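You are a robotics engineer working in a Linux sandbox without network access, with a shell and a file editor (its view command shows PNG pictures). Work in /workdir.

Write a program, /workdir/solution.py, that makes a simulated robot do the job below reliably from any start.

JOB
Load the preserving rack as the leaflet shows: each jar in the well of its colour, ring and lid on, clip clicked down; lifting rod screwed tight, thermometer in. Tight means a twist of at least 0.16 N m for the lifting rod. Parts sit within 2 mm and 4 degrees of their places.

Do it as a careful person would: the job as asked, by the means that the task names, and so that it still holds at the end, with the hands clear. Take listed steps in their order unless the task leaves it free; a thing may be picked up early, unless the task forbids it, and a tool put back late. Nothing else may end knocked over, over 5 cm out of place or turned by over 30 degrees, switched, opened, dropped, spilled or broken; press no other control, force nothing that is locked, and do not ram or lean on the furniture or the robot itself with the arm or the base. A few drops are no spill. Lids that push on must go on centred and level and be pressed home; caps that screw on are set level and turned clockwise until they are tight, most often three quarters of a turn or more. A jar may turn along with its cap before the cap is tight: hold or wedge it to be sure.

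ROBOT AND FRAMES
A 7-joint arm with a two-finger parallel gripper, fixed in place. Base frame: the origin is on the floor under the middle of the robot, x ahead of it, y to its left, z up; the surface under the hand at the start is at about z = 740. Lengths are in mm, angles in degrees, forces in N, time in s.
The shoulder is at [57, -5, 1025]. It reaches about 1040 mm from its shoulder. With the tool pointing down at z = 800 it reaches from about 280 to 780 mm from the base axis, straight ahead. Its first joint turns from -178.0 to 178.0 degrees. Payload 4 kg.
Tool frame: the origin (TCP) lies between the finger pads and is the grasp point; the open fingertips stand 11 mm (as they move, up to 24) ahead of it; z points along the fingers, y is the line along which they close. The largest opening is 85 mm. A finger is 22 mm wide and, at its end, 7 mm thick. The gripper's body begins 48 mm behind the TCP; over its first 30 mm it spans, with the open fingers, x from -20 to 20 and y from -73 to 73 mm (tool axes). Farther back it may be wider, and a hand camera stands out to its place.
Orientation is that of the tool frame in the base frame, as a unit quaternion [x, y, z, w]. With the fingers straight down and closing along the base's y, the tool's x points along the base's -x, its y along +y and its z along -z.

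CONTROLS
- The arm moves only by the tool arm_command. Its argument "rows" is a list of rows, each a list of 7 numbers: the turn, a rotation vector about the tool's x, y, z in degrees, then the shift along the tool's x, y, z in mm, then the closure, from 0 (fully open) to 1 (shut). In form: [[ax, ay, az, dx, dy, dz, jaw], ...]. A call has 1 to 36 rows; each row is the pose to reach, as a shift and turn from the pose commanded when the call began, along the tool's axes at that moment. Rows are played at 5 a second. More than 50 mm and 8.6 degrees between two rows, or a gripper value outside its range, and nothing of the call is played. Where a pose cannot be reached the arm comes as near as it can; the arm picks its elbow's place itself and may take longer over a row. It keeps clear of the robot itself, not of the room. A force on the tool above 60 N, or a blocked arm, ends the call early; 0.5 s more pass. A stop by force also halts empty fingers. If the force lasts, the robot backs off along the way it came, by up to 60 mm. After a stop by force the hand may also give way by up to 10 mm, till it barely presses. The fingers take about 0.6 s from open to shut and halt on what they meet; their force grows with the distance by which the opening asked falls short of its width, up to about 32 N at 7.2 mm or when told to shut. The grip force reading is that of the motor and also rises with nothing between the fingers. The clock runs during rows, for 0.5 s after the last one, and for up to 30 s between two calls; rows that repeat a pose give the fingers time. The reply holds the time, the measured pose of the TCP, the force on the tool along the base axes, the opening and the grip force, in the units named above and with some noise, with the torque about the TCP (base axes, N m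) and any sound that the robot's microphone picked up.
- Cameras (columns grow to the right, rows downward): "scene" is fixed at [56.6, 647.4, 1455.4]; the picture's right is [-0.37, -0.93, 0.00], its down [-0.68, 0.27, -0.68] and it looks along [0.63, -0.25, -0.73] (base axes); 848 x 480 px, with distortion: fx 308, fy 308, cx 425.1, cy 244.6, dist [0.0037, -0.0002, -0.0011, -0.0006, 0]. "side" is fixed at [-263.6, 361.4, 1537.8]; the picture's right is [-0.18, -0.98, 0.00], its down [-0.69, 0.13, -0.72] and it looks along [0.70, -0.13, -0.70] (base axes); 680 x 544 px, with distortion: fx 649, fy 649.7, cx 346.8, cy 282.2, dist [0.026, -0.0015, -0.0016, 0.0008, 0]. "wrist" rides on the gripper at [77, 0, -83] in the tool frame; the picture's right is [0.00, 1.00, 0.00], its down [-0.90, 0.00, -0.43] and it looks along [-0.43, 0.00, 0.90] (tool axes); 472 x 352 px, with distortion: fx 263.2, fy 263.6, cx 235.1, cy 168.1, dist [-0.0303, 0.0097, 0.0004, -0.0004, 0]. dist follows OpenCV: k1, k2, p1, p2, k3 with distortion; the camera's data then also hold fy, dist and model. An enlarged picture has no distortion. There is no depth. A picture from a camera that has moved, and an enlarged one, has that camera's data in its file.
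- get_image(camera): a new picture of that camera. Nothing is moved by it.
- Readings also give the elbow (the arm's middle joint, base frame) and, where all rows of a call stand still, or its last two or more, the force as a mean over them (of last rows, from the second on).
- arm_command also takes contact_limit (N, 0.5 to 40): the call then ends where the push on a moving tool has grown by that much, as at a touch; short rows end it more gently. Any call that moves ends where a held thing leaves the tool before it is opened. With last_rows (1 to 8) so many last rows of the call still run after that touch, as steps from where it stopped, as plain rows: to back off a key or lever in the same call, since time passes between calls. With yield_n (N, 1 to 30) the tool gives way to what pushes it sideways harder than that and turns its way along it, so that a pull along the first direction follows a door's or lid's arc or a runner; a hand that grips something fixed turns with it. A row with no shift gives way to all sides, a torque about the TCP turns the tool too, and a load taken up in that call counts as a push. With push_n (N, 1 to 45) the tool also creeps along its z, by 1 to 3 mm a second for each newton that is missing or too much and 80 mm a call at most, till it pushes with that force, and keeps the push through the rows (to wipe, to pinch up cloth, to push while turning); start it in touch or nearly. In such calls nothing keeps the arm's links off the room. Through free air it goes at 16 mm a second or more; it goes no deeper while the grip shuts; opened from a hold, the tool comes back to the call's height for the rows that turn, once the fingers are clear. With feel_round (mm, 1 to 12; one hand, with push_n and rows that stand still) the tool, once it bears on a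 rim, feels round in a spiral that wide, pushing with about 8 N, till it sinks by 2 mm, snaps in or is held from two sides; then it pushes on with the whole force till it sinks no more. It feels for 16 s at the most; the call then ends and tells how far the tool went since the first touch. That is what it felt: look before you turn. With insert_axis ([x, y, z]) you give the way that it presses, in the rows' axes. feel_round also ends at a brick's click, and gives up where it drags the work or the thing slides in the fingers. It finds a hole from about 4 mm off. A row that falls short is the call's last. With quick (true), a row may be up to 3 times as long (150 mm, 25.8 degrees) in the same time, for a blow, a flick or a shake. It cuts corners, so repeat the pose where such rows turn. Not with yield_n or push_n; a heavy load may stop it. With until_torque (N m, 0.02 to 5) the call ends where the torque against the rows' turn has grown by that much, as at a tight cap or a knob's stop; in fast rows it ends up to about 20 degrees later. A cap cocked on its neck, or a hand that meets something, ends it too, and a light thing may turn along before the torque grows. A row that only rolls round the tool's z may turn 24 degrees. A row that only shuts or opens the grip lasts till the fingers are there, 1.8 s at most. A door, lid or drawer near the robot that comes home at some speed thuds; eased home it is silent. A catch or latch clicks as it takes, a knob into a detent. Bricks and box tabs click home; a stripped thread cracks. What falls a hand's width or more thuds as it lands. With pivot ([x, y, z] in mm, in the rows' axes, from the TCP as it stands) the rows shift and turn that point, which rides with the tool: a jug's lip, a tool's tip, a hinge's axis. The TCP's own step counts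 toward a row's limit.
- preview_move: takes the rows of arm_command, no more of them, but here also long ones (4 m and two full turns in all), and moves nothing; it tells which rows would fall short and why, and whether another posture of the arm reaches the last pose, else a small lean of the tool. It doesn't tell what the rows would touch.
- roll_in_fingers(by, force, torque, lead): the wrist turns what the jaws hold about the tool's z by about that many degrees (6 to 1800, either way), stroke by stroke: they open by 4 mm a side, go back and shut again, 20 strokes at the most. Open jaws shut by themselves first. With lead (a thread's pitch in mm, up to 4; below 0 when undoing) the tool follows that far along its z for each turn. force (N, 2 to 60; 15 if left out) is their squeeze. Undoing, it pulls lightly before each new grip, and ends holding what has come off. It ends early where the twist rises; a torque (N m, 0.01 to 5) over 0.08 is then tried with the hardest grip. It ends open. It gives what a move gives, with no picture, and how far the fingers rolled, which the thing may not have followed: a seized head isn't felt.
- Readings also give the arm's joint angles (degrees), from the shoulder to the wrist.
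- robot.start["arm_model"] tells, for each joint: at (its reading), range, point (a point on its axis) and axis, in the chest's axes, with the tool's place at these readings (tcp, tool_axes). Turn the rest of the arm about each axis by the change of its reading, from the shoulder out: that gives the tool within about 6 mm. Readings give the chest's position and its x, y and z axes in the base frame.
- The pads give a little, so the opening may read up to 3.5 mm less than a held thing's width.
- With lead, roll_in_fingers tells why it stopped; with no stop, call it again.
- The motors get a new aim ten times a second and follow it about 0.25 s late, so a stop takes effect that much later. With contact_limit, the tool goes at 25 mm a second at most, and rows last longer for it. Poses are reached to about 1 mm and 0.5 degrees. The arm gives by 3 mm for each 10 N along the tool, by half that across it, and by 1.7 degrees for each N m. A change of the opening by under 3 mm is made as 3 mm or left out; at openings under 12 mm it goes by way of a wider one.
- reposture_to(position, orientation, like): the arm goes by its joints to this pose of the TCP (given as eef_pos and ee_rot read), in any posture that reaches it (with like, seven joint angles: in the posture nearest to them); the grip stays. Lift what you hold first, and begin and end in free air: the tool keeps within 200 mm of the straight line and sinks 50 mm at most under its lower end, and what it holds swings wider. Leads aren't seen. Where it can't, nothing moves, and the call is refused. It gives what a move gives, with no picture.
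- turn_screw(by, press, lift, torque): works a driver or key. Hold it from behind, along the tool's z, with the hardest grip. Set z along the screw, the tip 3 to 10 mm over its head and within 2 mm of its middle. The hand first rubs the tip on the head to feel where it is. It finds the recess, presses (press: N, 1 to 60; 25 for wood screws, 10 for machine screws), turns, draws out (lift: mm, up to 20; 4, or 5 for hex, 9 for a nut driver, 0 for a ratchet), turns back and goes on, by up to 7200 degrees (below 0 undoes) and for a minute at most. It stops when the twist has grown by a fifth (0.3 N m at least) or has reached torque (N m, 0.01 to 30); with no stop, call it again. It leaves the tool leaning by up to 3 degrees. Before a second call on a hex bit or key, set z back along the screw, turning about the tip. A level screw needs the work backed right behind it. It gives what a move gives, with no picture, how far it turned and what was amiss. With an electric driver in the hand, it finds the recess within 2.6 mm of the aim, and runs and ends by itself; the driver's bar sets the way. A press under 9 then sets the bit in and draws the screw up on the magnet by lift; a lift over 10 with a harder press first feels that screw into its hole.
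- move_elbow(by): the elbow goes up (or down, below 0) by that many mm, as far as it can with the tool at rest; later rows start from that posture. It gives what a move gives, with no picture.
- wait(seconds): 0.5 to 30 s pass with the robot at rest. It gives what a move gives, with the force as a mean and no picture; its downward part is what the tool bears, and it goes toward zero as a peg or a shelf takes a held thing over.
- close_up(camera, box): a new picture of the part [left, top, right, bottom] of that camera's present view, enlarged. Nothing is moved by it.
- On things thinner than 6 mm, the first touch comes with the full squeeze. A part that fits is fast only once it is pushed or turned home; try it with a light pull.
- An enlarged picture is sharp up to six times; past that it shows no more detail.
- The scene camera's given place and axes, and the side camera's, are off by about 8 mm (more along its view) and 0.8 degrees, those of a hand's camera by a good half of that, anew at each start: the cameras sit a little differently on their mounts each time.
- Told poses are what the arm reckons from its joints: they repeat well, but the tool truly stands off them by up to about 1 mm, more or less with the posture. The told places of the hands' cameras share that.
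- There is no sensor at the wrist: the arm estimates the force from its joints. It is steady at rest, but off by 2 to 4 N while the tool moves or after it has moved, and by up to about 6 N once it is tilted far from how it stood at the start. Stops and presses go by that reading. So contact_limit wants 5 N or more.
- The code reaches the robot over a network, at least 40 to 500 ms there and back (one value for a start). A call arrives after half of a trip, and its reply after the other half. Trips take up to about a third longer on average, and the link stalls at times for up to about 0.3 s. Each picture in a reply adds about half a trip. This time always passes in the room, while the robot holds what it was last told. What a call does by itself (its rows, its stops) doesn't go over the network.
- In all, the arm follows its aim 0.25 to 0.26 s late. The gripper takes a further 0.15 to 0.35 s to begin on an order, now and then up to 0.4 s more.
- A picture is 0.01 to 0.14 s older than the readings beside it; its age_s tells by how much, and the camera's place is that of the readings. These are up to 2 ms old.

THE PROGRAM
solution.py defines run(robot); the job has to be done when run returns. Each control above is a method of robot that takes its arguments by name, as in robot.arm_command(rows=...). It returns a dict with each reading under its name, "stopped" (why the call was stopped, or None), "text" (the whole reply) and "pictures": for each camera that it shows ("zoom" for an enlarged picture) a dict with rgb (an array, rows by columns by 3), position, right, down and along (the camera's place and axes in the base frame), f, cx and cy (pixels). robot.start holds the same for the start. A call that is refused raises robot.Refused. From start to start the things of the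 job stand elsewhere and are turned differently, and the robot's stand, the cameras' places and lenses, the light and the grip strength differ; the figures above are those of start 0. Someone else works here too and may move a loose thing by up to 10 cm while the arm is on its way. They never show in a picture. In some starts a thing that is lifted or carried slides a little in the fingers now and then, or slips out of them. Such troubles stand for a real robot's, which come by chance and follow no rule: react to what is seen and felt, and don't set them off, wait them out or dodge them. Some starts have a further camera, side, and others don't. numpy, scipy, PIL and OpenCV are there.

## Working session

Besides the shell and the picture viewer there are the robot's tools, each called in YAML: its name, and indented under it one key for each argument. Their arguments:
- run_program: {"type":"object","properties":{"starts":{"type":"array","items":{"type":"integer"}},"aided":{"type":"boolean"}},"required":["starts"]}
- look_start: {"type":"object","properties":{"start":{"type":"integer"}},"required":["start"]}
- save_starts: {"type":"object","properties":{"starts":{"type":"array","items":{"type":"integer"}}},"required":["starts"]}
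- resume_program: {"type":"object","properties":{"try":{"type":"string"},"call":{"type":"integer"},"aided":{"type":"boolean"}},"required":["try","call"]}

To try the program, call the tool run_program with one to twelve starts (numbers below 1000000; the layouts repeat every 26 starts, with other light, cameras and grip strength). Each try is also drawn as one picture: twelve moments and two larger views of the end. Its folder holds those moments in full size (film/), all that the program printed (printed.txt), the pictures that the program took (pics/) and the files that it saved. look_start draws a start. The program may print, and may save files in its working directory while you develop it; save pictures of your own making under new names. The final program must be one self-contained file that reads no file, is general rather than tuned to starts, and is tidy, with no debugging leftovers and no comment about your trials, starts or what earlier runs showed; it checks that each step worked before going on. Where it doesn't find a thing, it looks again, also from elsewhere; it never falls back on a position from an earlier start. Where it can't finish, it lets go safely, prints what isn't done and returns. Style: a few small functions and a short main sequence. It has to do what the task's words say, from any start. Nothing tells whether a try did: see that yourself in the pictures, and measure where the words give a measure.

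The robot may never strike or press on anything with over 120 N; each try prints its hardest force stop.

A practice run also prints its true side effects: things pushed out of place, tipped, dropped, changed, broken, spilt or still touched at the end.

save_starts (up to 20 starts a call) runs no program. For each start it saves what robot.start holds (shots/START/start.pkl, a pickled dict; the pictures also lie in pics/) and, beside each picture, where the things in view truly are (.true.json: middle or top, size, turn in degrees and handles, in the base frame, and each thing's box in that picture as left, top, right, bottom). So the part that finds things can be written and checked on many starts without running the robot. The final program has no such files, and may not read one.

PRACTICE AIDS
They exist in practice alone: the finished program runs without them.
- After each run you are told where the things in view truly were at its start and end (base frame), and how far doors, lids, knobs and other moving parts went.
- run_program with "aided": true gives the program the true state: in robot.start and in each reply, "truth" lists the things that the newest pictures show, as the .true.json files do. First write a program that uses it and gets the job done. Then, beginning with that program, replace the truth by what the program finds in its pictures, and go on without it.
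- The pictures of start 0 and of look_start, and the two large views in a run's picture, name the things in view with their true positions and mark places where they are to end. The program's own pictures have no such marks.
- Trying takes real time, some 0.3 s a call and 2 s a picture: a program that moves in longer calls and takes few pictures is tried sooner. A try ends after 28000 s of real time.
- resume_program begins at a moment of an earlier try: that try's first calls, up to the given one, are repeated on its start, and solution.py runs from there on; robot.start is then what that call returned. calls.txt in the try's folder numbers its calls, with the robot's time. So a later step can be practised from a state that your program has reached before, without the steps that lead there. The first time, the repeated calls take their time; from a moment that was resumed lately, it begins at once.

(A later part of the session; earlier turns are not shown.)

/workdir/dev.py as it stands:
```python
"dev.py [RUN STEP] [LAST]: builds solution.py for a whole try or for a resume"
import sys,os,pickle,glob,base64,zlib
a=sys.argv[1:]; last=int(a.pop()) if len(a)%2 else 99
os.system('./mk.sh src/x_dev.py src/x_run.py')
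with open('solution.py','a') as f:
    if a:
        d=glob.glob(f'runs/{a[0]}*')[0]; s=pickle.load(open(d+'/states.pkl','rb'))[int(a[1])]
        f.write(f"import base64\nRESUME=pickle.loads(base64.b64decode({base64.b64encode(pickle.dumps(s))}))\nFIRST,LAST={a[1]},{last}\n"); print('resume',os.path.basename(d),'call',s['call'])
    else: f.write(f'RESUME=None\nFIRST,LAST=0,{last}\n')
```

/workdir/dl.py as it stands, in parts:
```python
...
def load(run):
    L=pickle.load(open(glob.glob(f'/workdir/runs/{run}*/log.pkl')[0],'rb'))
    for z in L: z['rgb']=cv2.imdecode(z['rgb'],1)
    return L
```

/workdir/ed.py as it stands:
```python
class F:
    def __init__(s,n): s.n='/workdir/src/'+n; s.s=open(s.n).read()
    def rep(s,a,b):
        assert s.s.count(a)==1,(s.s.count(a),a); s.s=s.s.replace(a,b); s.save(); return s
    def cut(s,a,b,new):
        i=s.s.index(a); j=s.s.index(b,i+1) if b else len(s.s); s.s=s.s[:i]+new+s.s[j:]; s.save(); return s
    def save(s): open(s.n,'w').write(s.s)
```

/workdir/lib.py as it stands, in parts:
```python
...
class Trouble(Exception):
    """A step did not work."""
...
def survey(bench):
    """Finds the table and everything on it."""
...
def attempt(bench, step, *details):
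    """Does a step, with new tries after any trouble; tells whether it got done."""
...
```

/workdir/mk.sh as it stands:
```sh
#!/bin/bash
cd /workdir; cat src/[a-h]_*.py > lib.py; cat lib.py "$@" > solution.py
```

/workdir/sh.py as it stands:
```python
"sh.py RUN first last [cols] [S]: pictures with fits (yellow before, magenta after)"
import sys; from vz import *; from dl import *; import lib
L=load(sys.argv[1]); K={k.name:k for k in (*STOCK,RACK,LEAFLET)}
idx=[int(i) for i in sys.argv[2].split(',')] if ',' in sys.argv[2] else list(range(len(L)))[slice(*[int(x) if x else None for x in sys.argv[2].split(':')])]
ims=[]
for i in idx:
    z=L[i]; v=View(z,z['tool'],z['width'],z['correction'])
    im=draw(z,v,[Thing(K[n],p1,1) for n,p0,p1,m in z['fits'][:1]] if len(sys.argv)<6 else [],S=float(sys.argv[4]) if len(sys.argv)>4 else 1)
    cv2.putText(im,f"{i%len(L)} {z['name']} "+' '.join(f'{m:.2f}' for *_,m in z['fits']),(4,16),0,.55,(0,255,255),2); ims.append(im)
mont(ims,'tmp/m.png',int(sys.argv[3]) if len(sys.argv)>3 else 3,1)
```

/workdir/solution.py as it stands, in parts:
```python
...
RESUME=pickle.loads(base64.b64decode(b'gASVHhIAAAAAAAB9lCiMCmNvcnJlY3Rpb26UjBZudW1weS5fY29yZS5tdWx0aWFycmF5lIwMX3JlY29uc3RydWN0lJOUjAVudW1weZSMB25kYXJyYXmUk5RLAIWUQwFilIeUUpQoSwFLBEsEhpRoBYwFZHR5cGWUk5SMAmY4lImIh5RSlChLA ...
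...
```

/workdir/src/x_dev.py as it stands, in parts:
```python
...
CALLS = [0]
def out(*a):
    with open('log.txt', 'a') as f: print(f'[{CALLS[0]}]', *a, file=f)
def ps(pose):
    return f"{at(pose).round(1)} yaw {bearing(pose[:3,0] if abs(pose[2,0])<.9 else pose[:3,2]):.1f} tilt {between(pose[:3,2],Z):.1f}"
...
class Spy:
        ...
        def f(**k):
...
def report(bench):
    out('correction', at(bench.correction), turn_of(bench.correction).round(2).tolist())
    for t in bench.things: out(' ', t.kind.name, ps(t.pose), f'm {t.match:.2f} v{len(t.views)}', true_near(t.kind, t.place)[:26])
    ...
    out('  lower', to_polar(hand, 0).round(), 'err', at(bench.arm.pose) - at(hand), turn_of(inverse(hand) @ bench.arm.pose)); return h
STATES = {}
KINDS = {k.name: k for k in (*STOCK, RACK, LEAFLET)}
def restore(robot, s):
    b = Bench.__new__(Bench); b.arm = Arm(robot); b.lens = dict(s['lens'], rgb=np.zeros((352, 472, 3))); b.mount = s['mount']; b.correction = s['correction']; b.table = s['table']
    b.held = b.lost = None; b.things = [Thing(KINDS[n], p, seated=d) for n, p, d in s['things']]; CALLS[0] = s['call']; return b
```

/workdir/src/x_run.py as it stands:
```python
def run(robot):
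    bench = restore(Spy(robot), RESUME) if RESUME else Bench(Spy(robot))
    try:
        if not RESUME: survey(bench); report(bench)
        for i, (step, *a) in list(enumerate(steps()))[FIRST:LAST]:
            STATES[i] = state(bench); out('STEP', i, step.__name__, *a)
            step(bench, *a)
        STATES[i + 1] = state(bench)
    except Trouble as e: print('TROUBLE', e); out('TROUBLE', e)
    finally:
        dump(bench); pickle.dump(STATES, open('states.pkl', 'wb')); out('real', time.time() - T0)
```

```bash
cd /workdir; cat runs/023*/log.txt | cut -c1-180;  python sh.py 023 0: 4 0.8
```

```text
[551] STEP 17 seat_thermometer
[551] take thermometer polar [876.  12. 773. -28. -36. -49.] open 18 cost 2.2 t 354
[554]   look_again #0 thermometer m 0.79 d [-0.9 -1.1 -0. ] [-0.   0.  -0.6] [948.8 157.1 759. ] yaw -35.6 tilt 81.3 TRUE [907.0, 186.0, 752.0] yaw 54.0 tilt 80 z [721.0, 783.0]
[559]   width 6.1
[562]   regauge #1 thermometer m 0.00 d [-1.1 -0.1 -2. ] [ 0.1  1.9 -0.1] [611.6  65.4 806.3] yaw -83.1 tilt 78.1 TRUE [605.0, 114.0, 797.0] yaw 3.0 tilt 79 z [760.0, 835.0]
[565]    arm_ [610.0, 99.9, 772.1] F [1.0, 1.4, 1.2] w 5.5 stopped in row 1: TOUCH  
[565]   lower [559.  10. 773. -46.   9. -92.] err [ 0.5 -0.2 -1.1] [-0.5 -0.2  0.3]
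[567] take thermometer polar [555.   6. 768.  45.   1.  91.] open 58 cost 0.0 t 365
[570]   look_again #2 thermometer m 0.85 d [-0.7 -2.1  0. ] [-0.  -0.  -1.7] [609.4  63.  760.6] yaw -85.3 tilt 80.0 TRUE [604.0, 113.0, 752.0] yaw 3.0 tilt 80 z [718.0, 786.0]
[575]   width 40.9
[578]   regauge #3 thermometer m 0.20 d [-7.7  0.2 -4.2] [-2.2  0.1  1.5] [377.1 252.7 926.9] yaw -59.1 tilt 2.5 TRUE [374.0, 255.0, 869.0] yaw 35.0 tilt 0 z [813.0, 926.0]
[581]    arm_ [368.9, 257.5, 862.4] F [2.0, -1.1, 0.0] w 40.9 stopped in row 3: TOUCH  
[581]   lower [403.  40. 863. -35.  -3.  96.] err [-0.3 -0.8 -1.1] [-0.1  0.2  0.1]
[584] real 381.7968819141388
```

```bash
cd /workdir; python - <<'E'
from ed import F
F('x_dev.py').rep("b.held = b.lost = None;","b.held = None; b.lost = [];").rep("STATES = {}","""STATES = {}
import builtins
def print(*a): builtins.print(f'[{CALLS[0]}]', *a); out('!!', *a)
_add = add_things
def add_things(bench, kind, views):
    n = len(bench.things); _add(bench, kind, views)
    if len(STATES): out('  found', kind.name, [(ps(t.pose), round(t.match, 2)) for t in bench.things[n:]])""")
F('x_run.py').rep("            step(bench, *a)\n","            if not attempt(bench, step, *a): raise Trouble('gave up')\n").rep("print('TROUBLE', e); out('TROUBLE', e)","print('TROUBLE', e)").rep("if not RESUME: survey(bench); report(bench)","if not RESUME:\n            if not attempt(bench, survey): raise Trouble('no survey')\n            report(bench)")
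E
python dev.py; ls runs/023*/ runs/023*/film
```

```text
runs/023_start12/:
calls.txt
film
film.png
log.pkl
log.txt
pics
printed.txt
solution.py
state.pkl
states.pkl

runs/023_start12/film:
00_338s.png
01_376s.png
02_419s.png
03_445s.png
04_497s.png
05_553s.png
06_615s.png
07_684s.png
08_762s.png
09_848s.png
10_980s.png
11_1041s.png
```

View /workdir/runs/023_start12/film.png

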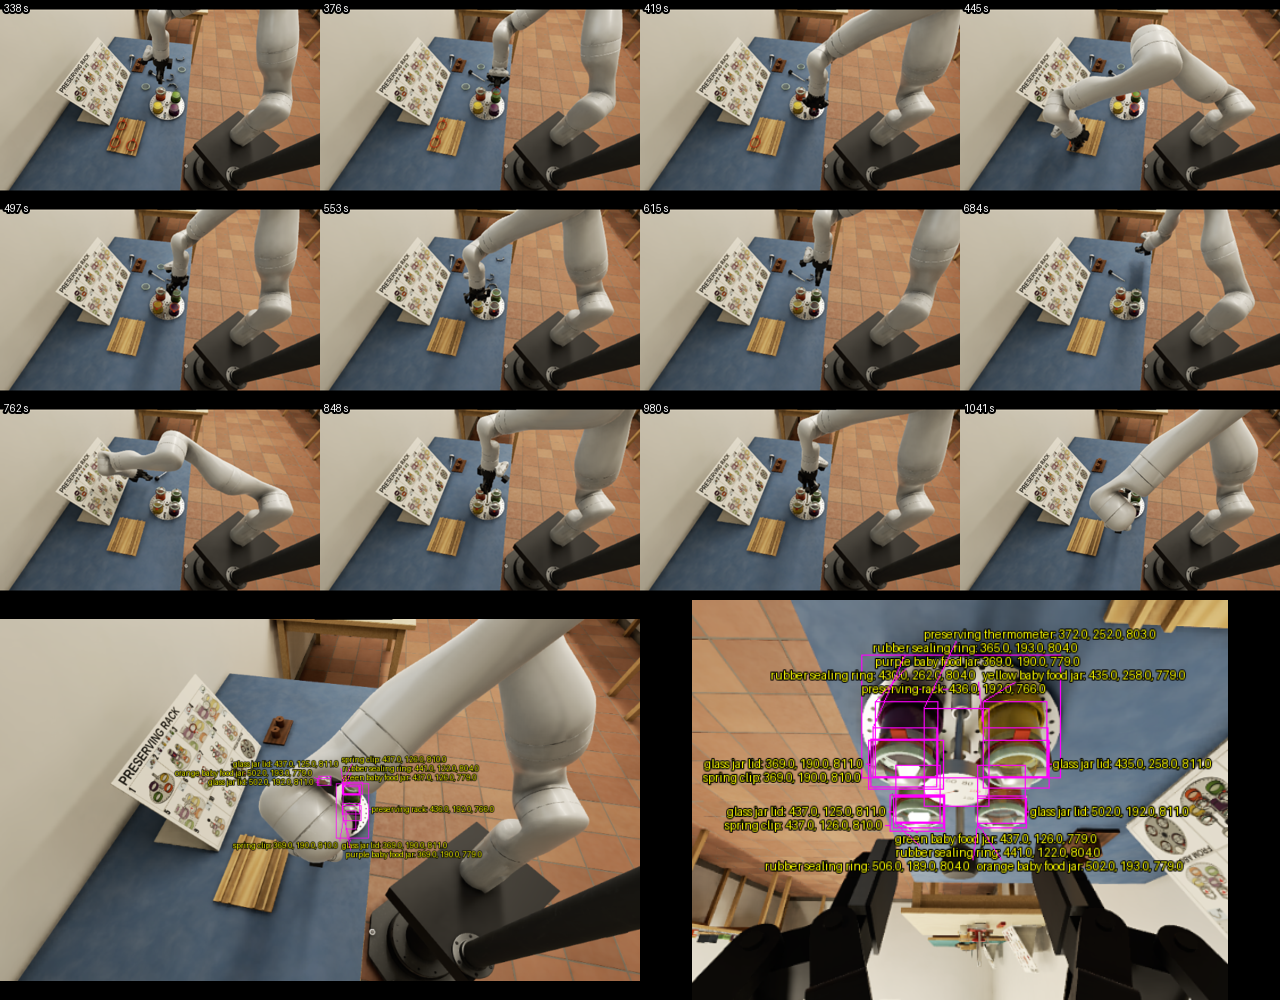

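run_program:
  starts: [1,2,3,4,5,6]
  aided: true

```text
start 1: the program crashed; ended at 9 s after 1 calls; force stops 0; side effects: none; picture: runs/024_start1/film.png
truly, at the start (base frame, mm): preserving rack middle [580.0, 70.0, 766.0], turned 178.0 degrees; green baby food jar middle [467.0, 353.0, 772.0], turned 9.0 degrees; rubber sealing ring middle [568.0, 353.0, 756.0], turned 12.0 degrees; glass jar lid middle [419.0, -178.0, 746.0], turned -49.0 degrees; orange baby food jar middle [427.0, 222.0, 772.0], turned 8.0 degrees; rubber sealing ring middle [588.0, 260.0, 756.0], turned 12.0 degrees; glass jar lid middle [513.0, -268.0, 746.0], turned -103.0 degrees; yellow baby food jar middle [346.0, 356.0, 772.0], turned -59.0 degrees; rubber sealing ring middle [652.0, 371.0, 756.0], turned 12.0 degrees; glass jar lid middle [479.0, -84.0, 746.0], turned -90.0 degrees; purple baby food jar middle [393.0, -88.0, 772.0], turned 156.0 degrees; rubber sealing ring middle [672.0, 279.0, 756.0], turned 12.0 degrees; glass jar lid middle [643.0, -411.0, 746.0], turned -28.0 degrees; preserving thermometer middle [641.0, -118.0, 752.0], turned -140.0 degrees; spring clip middle [386.0, 108.0, 748.0], turned -62.0 degrees; spring clip middle [719.0, -116.0, 748.0], turned 92.0 degrees
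truly, at the end (base frame, mm): preserving rack middle [580.0, 70.0, 766.0], turned 178.0 degrees; green baby food jar middle [467.0, 353.0, 772.0], turned 9.0 degrees; rubber sealing ring middle [568.0, 353.0, 756.0], turned 12.0 degrees; glass jar lid middle [419.0, -178.0, 746.0], turned -49.0 degrees; orange baby food jar middle [427.0, 222.0, 772.0], turned 8.0 degrees; rubber sealing ring middle [588.0, 260.0, 756.0], turned 12.0 degrees; glass jar lid middle [513.0, -268.0, 746.0], turned -103.0 degrees; yellow baby food jar middle [346.0, 356.0, 772.0], turned -59.0 degrees; rubber sealing ring middle [652.0, 371.0, 756.0], turned 12.0 degrees; glass jar lid middle [479.0, -84.0, 746.0], turned -90.0 degrees; purple baby food jar middle [393.0, -88.0, 772.0], turned 156.0 degrees; rubber sealing ring middle [672.0, 279.0, 756.0], turned 12.0 degrees; glass jar lid middle [643.0, -411.0, 746.0], turned -28.0 degrees; preserving thermometer middle [641.0, -118.0, 752.0], turned -140.0 degrees; spring clip middle [386.0, 108.0, 748.0], turned -62.0 degrees; spring clip middle [719.0, -116.0, 748.0], turned 92.0 degrees
Traceback (most recent call last):
  File "solution.py", line 1498, in run
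    if not attempt(bench, survey): raise Trouble('no survey')
           ~~~~~~~^^^^^^^^^^^^^^^
  File "solution.py", line 1402, in attempt
    step(bench, *details)
    ~~~~^^^^^^^^^^^^^^^^^
  File "solution.py", line 857, in survey
    bench.arm.straighten()
    ~~~~~~~~~~~~~~~~~~~~^^
  File "solution.py", line 310, in straighten
    self.call("reposture_to", position=at(goal).tolist(),
    ~~~~~~~~~^^^^^^^^^^^^^^^^^^^^^^^^^^^^^^^^^^^^^^^^^^^^
  File "solution.py", line 238, in call
    self.reading = {**self.reading, **getattr(self.robot, control)(**arguments)}
                                      ~~~~~~~~~~~~~~~~~~~~~~~~~~~~^^^^^^^^^^^^^
  File "solution.py", line 1445, in f
    out('  ', n[:4], r.get('eef_pos'), 'F', r.get('force'), 'w', r.get('width'), st, ex[:200], r.get('joint angles') if n != 'arm_command' else '')
    ~~~^^^^^^^^^^^^^^^^^^^^^^^^^^^^^^^^^^^^^^^^^^^^^^^^^^^^^^^^^^^^^^^^^^^^^^^^^^^^^^^^^^^^^^^^^^^^^^^^^^^^^^^^^^^^^^^^^^^^^^^^^^^^^^^^^^^^^^^^^^^^
  File "solution.py", line 1423, in out
    with open('log.txt', 'a') as f: print(f'[{CALLS[0]}]', *a, file=f)
                                    ~~~~~^^^^^^^^^^^^^^^^^^^^^^^^^^^^^
TypeError: print() got an unexpected keyword argument 'file'

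During handling of the above exception, another exception occurred:

Traceback (most recent call last):
  File "solution.py", line 1506, in run
    dump(bench); pickle.dump(STATES, open('states.pkl', 'wb')); out('real', time.time() - T0)
                                                                ~~~^^^^^^^^^^^^^^^^^^^^^^^^^^
  File "solution.py", line 1423, in out
    with open('log.txt', 'a') as f: print(f'[{CALLS[0]}]', *a, file=f)
                                    ~~~~~^^^^^^^^^^^^^^^^^^^^^^^^^^^^^
TypeError: print() got an unexpected keyword argument 'file'

start 2: the program crashed; ended at 8 s after 1 calls; force stops 0; side effects: none; picture: runs/024_start2/film.png
truly, at the start (base frame, mm): preserving rack middle [481.0, 263.0, 766.0], turned -46.0 degrees; green baby food jar middle [301.0, 217.0, 772.0], turned 169.0 degrees; rubber sealing ring middle [327.0, 526.0, 756.0], turned 27.0 degrees; glass jar lid middle [710.0, 104.0, 746.0], turned -72.0 degrees; orange baby food jar middle [176.0, 388.0, 772.0], turned -86.0 degrees; rubber sealing ring middle [369.0, 441.0, 756.0], turned 27.0 degrees; glass jar lid middle [621.0, 48.0, 746.0], turned 45.0 degrees; yellow baby food jar middle [215.0, 592.0, 772.0], turned 10.0 degrees; rubber sealing ring middle [404.0, 565.0, 756.0], turned 27.0 degrees; glass jar lid middle [568.0, 109.0, 746.0], turned -146.0 degrees; purple baby food jar middle [253.0, 318.0, 772.0], turned -134.0 degrees; rubber sealing ring middle [446.0, 480.0, 756.0], turned 27.0 degrees; glass jar lid middle [400.0, 113.0, 746.0], turned -110.0 degrees; preserving thermometer middle [781.0, 25.0, 752.0], turned 155.0 degrees; spring clip middle [880.0, 287.0, 748.0], turned -52.0 degrees; spring clip middle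 [676.0, -24.0, 748.0], turned -105.0 degrees
truly, at the end (base frame, mm): preserving rack middle [481.0, 263.0, 766.0], turned -46.0 degrees; green baby food jar middle [301.0, 217.0, 772.0], turned 169.0 degrees; rubber sealing ring middle [327.0, 526.0, 756.0], turned 27.0 degrees; glass jar lid middle [710.0, 104.0, 746.0], turned -72.0 degrees; orange baby food jar middle [176.0, 388.0, 772.0], turned -86.0 degrees; rubber sealing ring middle [369.0, 441.0, 756.0], turned 27.0 degrees; glass jar lid middle [621.0, 48.0, 746.0], turned 45.0 degrees; yellow baby food jar middle [215.0, 592.0, 772.0], turned 10.0 degrees; rubber sealing ring middle [404.0, 565.0, 756.0], turned 27.0 degrees; glass jar lid middle [568.0, 109.0, 746.0], turned -146.0 degrees; purple baby food jar middle [253.0, 318.0, 772.0], turned -134.0 degrees; rubber sealing ring middle [446.0, 480.0, 756.0], turned 27.0 degrees; glass jar lid middle [400.0, 113.0, 746.0], turned -110.0 degrees; preserving thermometer middle [781.0, 25.0, 752.0], turned 155.0 degrees; spring clip middle [880.0, 287.0, 748.0], turned -52.0 degrees; spring clip middle [676.0, -24.0, 748.0], turned -105.0 degrees
Traceback (most recent call last):
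  File "solution.py", line 1498, in run
    if not attempt(bench, survey): raise Trouble('no survey')
           ~~~~~~~^^^^^^^^^^^^^^^
  File "solution.py", line 1402, in attempt
    step(bench, *details)
    ~~~~^^^^^^^^^^^^^^^^^
  File "solution.py", line 857, in survey
    bench.arm.straighten()
    ~~~~~~~~~~~~~~~~~~~~^^
  File "solution.py", line 310, in straighten
    self.call("reposture_to", position=at(goal).tolist(),
    ~~~~~~~~~^^^^^^^^^^^^^^^^^^^^^^^^^^^^^^^^^^^^^^^^^^^^
  File "solution.py", line 238, in call
    self.reading = {**self.reading, **getattr(self.robot, control)(**arguments)}
                                      ~~~~~~~~~~~~~~~~~~~~~~~~~~~~^^^^^^^^^^^^^
  File "solution.py", line 1445, in f
    out('  ', n[:4], r.get('eef_pos'), 'F', r.get('force'), 'w', r.get('width'), st, ex[:200], r.get('joint angles') if n != 'arm_command' else '')
    ~~~^^^^^^^^^^^^^^^^^^^^^^^^^^^^^^^^^^^^^^^^^^^^^^^^^^^^^^^^^^^^^^^^^^^^^^^^^^^^^^^^^^^^^^^^^^^^^^^^^^^^^^^^^^^^^^^^^^^^^^^^^^^^^^^^^^^^^^^^^^^^
  File "solution.py", line 1423, in out
    with open('log.txt', 'a') as f: print(f'[{CALLS[0]}]', *a, file=f)
                                    ~~~~~^^^^^^^^^^^^^^^^^^^^^^^^^^^^^
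TypeError: print() got an unexpected keyword argument 'file'

During handling of the above exception, another exception occurred:

Traceback (most recent call last):
  File "solution.py", line 1506, in run
    dump(bench); pickle.dump(STATES, open('states.pkl', 'wb')); out('real', time.time() - T0)
                                                                ~~~^^^^^^^^^^^^^^^^^^^^^^^^^^
  File "solution.py", line 1423, in out
    with open('log.txt', 'a') as f: print(f'[{CALLS[0]}]', *a, file=f)
                                    ~~~~~^^^^^^^^^^^^^^^^^^^^^^^^^^^^^
TypeError: print() got an unexpected keyword argument 'file'

start 3: the program crashed; ended at 8 s after 1 calls; force stops 0; side effects: none; picture: runs/024_start3/film.png
truly, at the start (base frame, mm): preserving rack middle [601.0, 247.0, 766.0], turned -45.0 degrees; green baby food jar middle [278.0, 500.0, 772.0], turned -107.0 degrees; rubber sealing ring middle [451.0, 475.0, 756.0], turned 44.0 degrees; glass jar lid middle [435.0, 164.0, 746.0], turned -132.0 degrees; orange baby food jar middle [333.0, 271.0, 772.0], turned -33.0 degrees; rubber sealing ring middle [517.0, 406.0, 756.0], turned 44.0 degrees; glass jar lid middle [743.0, -121.0, 746.0], turned 74.0 degrees; yellow baby food jar middle [238.0, 407.0, 772.0], turned -94.0 degrees; rubber sealing ring middle [513.0, 534.0, 756.0], turned 44.0 degrees; glass jar lid middle [579.0, -27.0, 746.0], turned -29.0 degrees; purple baby food jar middle [432.0, 378.0, 772.0], turned -136.0 degrees; rubber sealing ring middle [579.0, 466.0, 756.0], turned 44.0 degrees; glass jar lid middle [828.0, -50.0, 746.0], turned 97.0 degrees; preserving thermometer middle [765.0, 60.0, 752.0], turned -107.0 degrees; spring clip middle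 [785.0, 206.0, 748.0], turned 125.0 degrees; spring clip middle [501.0, 97.0, 748.0], turned 2.0 degrees
truly, at the end (base frame, mm): preserving rack middle [601.0, 247.0, 766.0], turned -45.0 degrees; green baby food jar middle [278.0, 500.0, 772.0], turned -107.0 degrees; rubber sealing ring middle [451.0, 475.0, 756.0], turned 44.0 degrees; glass jar lid middle [435.0, 164.0, 746.0], turned -132.0 degrees; orange baby food jar middle [333.0, 271.0, 772.0], turned -33.0 degrees; rubber sealing ring middle [517.0, 406.0, 756.0], turned 44.0 degrees; glass jar lid middle [743.0, -121.0, 746.0], turned 74.0 degrees; yellow baby food jar middle [238.0, 407.0, 772.0], turned -94.0 degrees; rubber sealing ring middle [513.0, 534.0, 756.0], turned 44.0 degrees; glass jar lid middle [579.0, -27.0, 746.0], turned -29.0 degrees; purple baby food jar middle [432.0, 378.0, 772.0], turned -136.0 degrees; rubber sealing ring middle [579.0, 466.0, 756.0], turned 44.0 degrees; glass jar lid middle [828.0, -50.0, 746.0], turned 97.0 degrees; preserving thermometer middle [765.0, 60.0, 752.0], turned -107.0 degrees; spring clip middle [785.0, 206.0, 748.0], turned 125.0 degrees; spring clip middle [501.0, 97.0, 748.0], turned 2.0 degrees
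Traceback (most recent call last):
  File "solution.py", line 1498, in run
    if not attempt(bench, survey): raise Trouble('no survey')
           ~~~~~~~^^^^^^^^^^^^^^^
  File "solution.py", line 1402, in attempt
    step(bench, *details)
    ~~~~^^^^^^^^^^^^^^^^^
  File "solution.py", line 857, in survey
    bench.arm.straighten()
    ~~~~~~~~~~~~~~~~~~~~^^
  File "solution.py", line 310, in straighten
    self.call("reposture_to", position=at(goal).tolist(),
    ~~~~~~~~~^^^^^^^^^^^^^^^^^^^^^^^^^^^^^^^^^^^^^^^^^^^^
  File "solution.py", line 238, in call
    self.reading = {**self.reading, **getattr(self.robot, control)(**arguments)}
                                      ~~~~~~~~~~~~~~~~~~~~~~~~~~~~^^^^^^^^^^^^^
  File "solution.py", line 1445, in f
    out('  ', n[:4], r.get('eef_pos'), 'F', r.get('force'), 'w', r.get('width'), st, ex[:200], r.get('joint angles') if n != 'arm_command' else '')
    ~~~^^^^^^^^^^^^^^^^^^^^^^^^^^^^^^^^^^^^^^^^^^^^^^^^^^^^^^^^^^^^^^^^^^^^^^^^^^^^^^^^^^^^^^^^^^^^^^^^^^^^^^^^^^^^^^^^^^^^^^^^^^^^^^^^^^^^^^^^^^^^
  File "solution.py", line 1423, in out
    with open('log.txt', 'a') as f: print(f'[{CALLS[0]}]', *a, file=f)
                                    ~~~~~^^^^^^^^^^^^^^^^^^^^^^^^^^^^^
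TypeError: print() got an unexpected keyword argument 'file'

During handling of the above exception, another exception occurred:

Traceback (most recent call last):
  File "solution.py", line 1506, in run
    dump(bench); pickle.dump(STATES, open('states.pkl', 'wb')); out('real', time.time() - T0)
                                                                ~~~^^^^^^^^^^^^^^^^^^^^^^^^^^
  File "solution.py", line 1423, in out
    with open('log.txt', 'a') as f: print(f'[{CALLS[0]}]', *a, file=f)
                                    ~~~~~^^^^^^^^^^^^^^^^^^^^^^^^^^^^^
TypeError: print() got an unexpected keyword argument 'file'

start 4: the program crashed; ended at 9 s after 1 calls; force stops 0; side effects: none; picture: runs/024_start4/film.png
truly, at the start (base frame, mm): preserving rack middle [530.0, 247.0, 766.0], turned -45.0 degrees; green baby food jar middle [337.0, 200.0, 772.0], turned 13.0 degrees; rubber sealing ring middle [389.0, 486.0, 756.0], turned 44.0 degrees; glass jar lid middle [670.0, 60.0, 746.0], turned -119.0 degrees; orange baby food jar middle [294.0, 351.0, 772.0], turned 77.0 degrees; rubber sealing ring middle [455.0, 417.0, 756.0], turned 44.0 degrees; glass jar lid middle [577.0, -110.0, 746.0], turned -109.0 degrees; yellow baby food jar middle [187.0, 517.0, 772.0], turned 160.0 degrees; rubber sealing ring middle [451.0, 545.0, 756.0], turned 44.0 degrees; glass jar lid middle [570.0, 41.0, 746.0], turned 119.0 degrees; purple baby food jar middle [300.0, 537.0, 772.0], turned -131.0 degrees; rubber sealing ring middle [517.0, 477.0, 756.0], turned 44.0 degrees; glass jar lid middle [691.0, -47.0, 746.0], turned 152.0 degrees; preserving thermometer middle [636.0, 127.0, 752.0], turned 133.0 degrees; spring clip middle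 [742.0, 96.0, 748.0], turned -34.0 degrees; spring clip middle [739.0, 234.0, 748.0], turned 161.0 degrees
truly, at the end (base frame, mm): preserving rack middle [530.0, 247.0, 766.0], turned -45.0 degrees; green baby food jar middle [337.0, 200.0, 772.0], turned 13.0 degrees; rubber sealing ring middle [389.0, 486.0, 756.0], turned 44.0 degrees; glass jar lid middle [670.0, 60.0, 746.0], turned -119.0 degrees; orange baby food jar middle [294.0, 351.0, 772.0], turned 77.0 degrees; rubber sealing ring middle [455.0, 417.0, 756.0], turned 44.0 degrees; glass jar lid middle [577.0, -110.0, 746.0], turned -109.0 degrees; yellow baby food jar middle [187.0, 517.0, 772.0], turned 160.0 degrees; rubber sealing ring middle [451.0, 545.0, 756.0], turned 44.0 degrees; glass jar lid middle [570.0, 41.0, 746.0], turned 119.0 degrees; purple baby food jar middle [300.0, 537.0, 772.0], turned -131.0 degrees; rubber sealing ring middle [517.0, 477.0, 756.0], turned 44.0 degrees; glass jar lid middle [691.0, -47.0, 746.0], turned 152.0 degrees; preserving thermometer middle [636.0, 127.0, 752.0], turned 133.0 degrees; spring clip middle [742.0, 96.0, 748.0], turned -34.0 degrees; spring clip middle [739.0, 234.0, 748.0], turned 161.0 degrees
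Traceback (most recent call last):
  File "solution.py", line 1498, in run
    if not attempt(bench, survey): raise Trouble('no survey')
           ~~~~~~~^^^^^^^^^^^^^^^
  File "solution.py", line 1402, in attempt
    step(bench, *details)
    ~~~~^^^^^^^^^^^^^^^^^
  File "solution.py", line 857, in survey
    bench.arm.straighten()
    ~~~~~~~~~~~~~~~~~~~~^^
  File "solution.py", line 310, in straighten
    self.call("reposture_to", position=at(goal).tolist(),
    ~~~~~~~~~^^^^^^^^^^^^^^^^^^^^^^^^^^^^^^^^^^^^^^^^^^^^
  File "solution.py", line 238, in call
    self.reading = {**self.reading, **getattr(self.robot, control)(**arguments)}
                                      ~~~~~~~~~~~~~~~~~~~~~~~~~~~~^^^^^^^^^^^^^
  File "solution.py", line 1445, in f
    out('  ', n[:4], r.get('eef_pos'), 'F', r.get('force'), 'w', r.get('width'), st, ex[:200], r.get('joint angles') if n != 'arm_command' else '')
    ~~~^^^^^^^^^^^^^^^^^^^^^^^^^^^^^^^^^^^^^^^^^^^^^^^^^^^^^^^^^^^^^^^^^^^^^^^^^^^^^^^^^^^^^^^^^^^^^^^^^^^^^^^^^^^^^^^^^^^^^^^^^^^^^^^^^^^^^^^^^^^^
  File "solution.py", line 1423, in out
    with open('log.txt', 'a') as f: print(f'[{CALLS[0]}]', *a, file=f)
                                    ~~~~~^^^^^^^^^^^^^^^^^^^^^^^^^^^^^
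TypeError: print() got an unexpected keyword argument 'file'

During handling of the above exception, another exception occurred:

Traceback (most recent call last):
  File "solution.py", line 1506, in run
    dump(bench); pickle.dump(STATES, open('states.pkl', 'wb')); out('real', time.time() - T0)
                                                                ~~~^^^^^^^^^^^^^^^^^^^^^^^^^^
  File "solution.py", line 1423, in out
    with open('log.txt', 'a') as f: print(f'[{CALLS[0]}]', *a, file=f)
                                    ~~~~~^^^^^^^^^^^^^^^^^^^^^^^^^^^^^
TypeError: print() got an unexpected keyword argument 'file'

start 5: the program crashed; ended at 8 s after 1 calls; force stops 0; side effects: none; picture: runs/024_start5/film.png
truly, at the start (base frame, mm): preserving rack middle [495.0, 283.0, 766.0], turned -45.0 degrees; green baby food jar middle [212.0, 411.0, 772.0], turned -54.0 degrees; rubber sealing ring middle [311.0, 509.0, 756.0], turned 53.0 degrees; glass jar lid middle [529.0, -2.0, 746.0], turned -165.0 degrees; orange baby food jar middle [287.0, 356.0, 772.0], turned -48.0 degrees; rubber sealing ring middle [387.0, 453.0, 756.0], turned 53.0 degrees; glass jar lid middle [648.0, -111.0, 746.0], turned -66.0 degrees; yellow baby food jar middle [336.0, 224.0, 772.0], turned 39.0 degrees; rubber sealing ring middle [362.0, 578.0, 756.0], turned 53.0 degrees; glass jar lid middle [570.0, 92.0, 746.0], turned 136.0 degrees; purple baby food jar middle [171.0, 489.0, 772.0], turned 44.0 degrees; rubber sealing ring middle [439.0, 522.0, 756.0], turned 53.0 degrees; glass jar lid middle [781.0, 49.0, 746.0], turned -47.0 degrees; preserving thermometer middle [922.0, 98.0, 752.0], turned 2.0 degrees; spring clip middle [461.0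, 79.0, 748.0], turned -88.0 degrees; spring clip middle [842.0, 283.0, 748.0], turned -53.0 degrees
truly, at the end (base frame, mm): preserving rack middle [495.0, 283.0, 766.0], turned -45.0 degrees; green baby food jar middle [212.0, 411.0, 772.0], turned -54.0 degrees; rubber sealing ring middle [311.0, 509.0, 756.0], turned 53.0 degrees; glass jar lid middle [529.0, -2.0, 746.0], turned -165.0 degrees; orange baby food jar middle [287.0, 356.0, 772.0], turned -48.0 degrees; rubber sealing ring middle [387.0, 453.0, 756.0], turned 53.0 degrees; glass jar lid middle [648.0, -111.0, 746.0], turned -66.0 degrees; yellow baby food jar middle [336.0, 224.0, 772.0], turned 39.0 degrees; rubber sealing ring middle [362.0, 578.0, 756.0], turned 53.0 degrees; glass jar lid middle [570.0, 92.0, 746.0], turned 136.0 degrees; purple baby food jar middle [171.0, 489.0, 772.0], turned 44.0 degrees; rubber sealing ring middle [439.0, 522.0, 756.0], turned 53.0 degrees; glass jar lid middle [781.0, 49.0, 746.0], turned -47.0 degrees; preserving thermometer middle [922.0, 98.0, 752.0], turned 2.0 degrees; spring clip middle [461.0, 79.0, 748.0], turned -88.0 degrees; spring clip middle [842.0, 283.0, 748.0], turned -53.0 degrees
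Traceback (most recent call last):
  File "solution.py", line 1498, in run
    if not attempt(bench, survey): raise Trouble('no survey')
           ~~~~~~~^^^^^^^^^^^^^^^
  File "solution.py", line 1402, in attempt
    step(bench, *details)
    ~~~~^^^^^^^^^^^^^^^^^
  File "solution.py", line 857, in survey
    bench.arm.straighten()
    ~~~~~~~~~~~~~~~~~~~~^^
  File "solution.py", line 310, in straighten
    self.call("reposture_to", position=at(goal).tolist(),
    ~~~~~~~~~^^^^^^^^^^^^^^^^^^^^^^^^^^^^^^^^^^^^^^^^^^^^
  File "solution.py", line 238, in call
    self.reading = {**self.reading, **getattr(self.robot, control)(**arguments)}
                                      ~~~~~~~~~~~~~~~~~~~~~~~~~~~~^^^^^^^^^^^^^
  File "solution.py", line 1445, in f
    out('  ', n[:4], r.get('eef_pos'), 'F', r.get('force'), 'w', r.get('width'), st, ex[:200], r.get('joint angles') if n != 'arm_command' else '')
    ~~~^^^^^^^^^^^^^^^^^^^^^^^^^^^^^^^^^^^^^^^^^^^^^^^^^^^^^^^^^^^^^^^^^^^^^^^^^^^^^^^^^^^^^^^^^^^^^^^^^^^^^^^^^^^^^^^^^^^^^^^^^^^^^^^^^^^^^^^^^^^^
  File "solution.py", line 1423, in out
    with open('log.txt', 'a') as f: print(f'[{CALLS[0]}]', *a, file=f)
                                    ~~~~~^^^^^^^^^^^^^^^^^^^^^^^^^^^^^
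TypeError: print() got an unexpected keyword argument 'file'

During handling of the above exception, another exception occurred:

Traceback (most recent call last):
  File "solution.py", line 1506, in run
    dump(bench); pickle.dump(STATES, open('states.pkl', 'wb')); out('real', time.time() - T0)
                                                                ~~~^^^^^^^^^^^^^^^^^^^^^^^^^^
  File "solution.py", line 1423, in out
    with open('log.txt', 'a') as f: print(f'[{CALLS[0]}]', *a, file=f)
                                    ~~~~~^^^^^^^^^^^^^^^^^^^^^^^^^^^^^
TypeError: print() got an unexpected keyword argument 'file'

start 6: the program crashed; ended at 9 s after 1 calls; force stops 0; side effects: none; picture: runs/024_start6/film.png
truly, at the start (base frame, mm): preserving rack middle [601.0, 318.0, 766.0], turned -45.0 degrees; green baby food jar middle [306.0, 393.0, 772.0], turned 56.0 degrees; rubber sealing ring middle [416.0, 540.0, 756.0], turned 39.0 degrees; glass jar lid middle [669.0, -20.0, 746.0], turned 46.0 degrees; orange baby food jar middle [420.0, 400.0, 772.0], turned 37.0 degrees; rubber sealing ring middle [475.0, 466.0, 756.0], turned 39.0 degrees; glass jar lid middle [774.0, 33.0, 746.0], turned -39.0 degrees; yellow baby food jar middle [238.0, 513.0, 772.0], turned -117.0 degrees; rubber sealing ring middle [483.0, 594.0, 756.0], turned 39.0 degrees; glass jar lid middle [758.0, 146.0, 746.0], turned -63.0 degrees; purple baby food jar middle [405.0, 273.0, 772.0], turned -78.0 degrees; rubber sealing ring middle [542.0, 520.0, 756.0], turned 39.0 degrees; glass jar lid middle [484.0, 199.0, 746.0], turned 169.0 degrees; preserving thermometer middle [912.0, 85.0, 752.0], turned 33.0 degrees; spring clip middle [827.0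, 80.0, 748.0], turned -40.0 degrees; spring clip middle [637.0, 157.0, 748.0], turned 30.0 degrees
truly, at the end (base frame, mm): preserving rack middle [601.0, 318.0, 766.0], turned -45.0 degrees; green baby food jar middle [306.0, 393.0, 772.0], turned 56.0 degrees; rubber sealing ring middle [416.0, 540.0, 756.0], turned 39.0 degrees; glass jar lid middle [669.0, -20.0, 746.0], turned 46.0 degrees; orange baby food jar middle [420.0, 400.0, 772.0], turned 37.0 degrees; rubber sealing ring middle [475.0, 466.0, 756.0], turned 39.0 degrees; glass jar lid middle [774.0, 33.0, 746.0], turned -39.0 degrees; yellow baby food jar middle [238.0, 513.0, 772.0], turned -117.0 degrees; rubber sealing ring middle [483.0, 594.0, 756.0], turned 39.0 degrees; glass jar lid middle [758.0, 146.0, 746.0], turned -63.0 degrees; purple baby food jar middle [405.0, 273.0, 772.0], turned -78.0 degrees; rubber sealing ring middle [542.0, 520.0, 756.0], turned 39.0 degrees; glass jar lid middle [484.0, 199.0, 746.0], turned 169.0 degrees; preserving thermometer middle [912.0, 85.0, 752.0], turned 33.0 degrees; spring clip middle [827.0, 80.0, 748.0], turned -40.0 degrees; spring clip middle [637.0, 157.0, 748.0], turned 30.0 degrees
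Traceback (most recent call last):
  File "solution.py", line 1498, in run
    if not attempt(bench, survey): raise Trouble('no survey')
           ~~~~~~~^^^^^^^^^^^^^^^
  File "solution.py", line 1402, in attempt
    step(bench, *details)
    ~~~~^^^^^^^^^^^^^^^^^
  File "solution.py", line 857, in survey
    bench.arm.straighten()
    ~~~~~~~~~~~~~~~~~~~~^^
  File "solution.py", line 310, in straighten
    self.call("reposture_to", position=at(goal).tolist(),
    ~~~~~~~~~^^^^^^^^^^^^^^^^^^^^^^^^^^^^^^^^^^^^^^^^^^^^
  File "solution.py", line 238, in call
    self.reading = {**self.reading, **getattr(self.robot, control)(**arguments)}
                                      ~~~~~~~~~~~~~~~~~~~~~~~~~~~~^^^^^^^^^^^^^
  File "solution.py", line 1445, in f
    out('  ', n[:4], r.get('eef_pos'), 'F', r.get('force'), 'w', r.get('width'), st, ex[:200], r.get('joint angles') if n != 'arm_command' else '')
    ~~~^^^^^^^^^^^^^^^^^^^^^^^^^^^^^^^^^^^^^^^^^^^^^^^^^^^^^^^^^^^^^^^^^^^^^^^^^^^^^^^^^^^^^^^^^^^^^^^^^^^^^^^^^^^^^^^^^^^^^^^^^^^^^^^^^^^^^^^^^^^^
  File "solution.py", line 1423, in out
    with open('log.txt', 'a') as f: print(f'[{CALLS[0]}]', *a, file=f)
                                    ~~~~~^^^^^^^^^^^^^^^^^^^^^^^^^^^^^
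TypeError: print() got an unexpected keyword argument 'file'

During handling of the above exception, another exception occurred:

Traceback (most recent call last):
  File "solution.py", line 1506, in run
    dump(bench); pickle.dump(STATES, open('states.pkl', 'wb')); out('real', time.time() - T0)
                                                                ~~~^^^^^^^^^^^^^^^^^^^^^^^^^^
  File "solution.py", line 1423, in out
    with open('log.txt', 'a') as f: print(f'[{CALLS[0]}]', *a, file=f)
                                    ~~~~~^^^^^^^^^^^^^^^^^^^^^^^^^^^^^
TypeError: print() got an unexpected keyword argument 'file'
```

```bash
cd /workdir; ls runs | tail -6; grep -H -E '^\[[0-9]+\] real' runs/02[4-9]*/log.txt
```

```text
024_start1
024_start2
024_start3
024_start4
024_start5
024_start6
```

```bash
cd /workdir; python - <<'E'
from ed import F
F('x_dev.py').rep("as f: print(f'[{CALLS[0]}]', *a, file=f)","as f: f.write(' '.join(map(str, (f'[{CALLS[0]}]', *a))) + '\\n')")
F('x_run.py').rep("    finally:","    except Exception as e: print('CRASH', repr(e)[:150]); out(traceback.format_exc())\n    finally:")
E
cat > smoke.sh <<'E'
#!/bin/bash
mkdir -p /workdir/tmp/sm; cd /workdir/tmp/sm; rm -f log.txt; PYTHONPATH=/workdir python - <<'P'
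import solution as S,mock,pickle
S.RESUME=pickle.load(open('/workdir/tmp/s12.pkl','rb')); S.FIRST,S.LAST=0,1
class M(mock.Mock):
    def close_up(s,**k): raise KeyError('smoke ok')
S.run(M(12,S))
P
E
chmod +x smoke.sh; python dev.py; ./smoke.sh
```

```text
Traceback (most recent call last):
  File "<stdin>", line 1, in <module>
  File "/workdir/solution.py", line 8, in <module>
    import cv2
ModuleNotFoundError: No module named 'cv2'
```

```bash
cd /workdir; sed -i 's/PYTHONPATH=\/workdir python/PYTHONPATH=\/workdir:$PYTHONPATH python/' smoke.sh; ./smoke.sh
```

```text
[3] CRASH KeyError('smoke ok')
```

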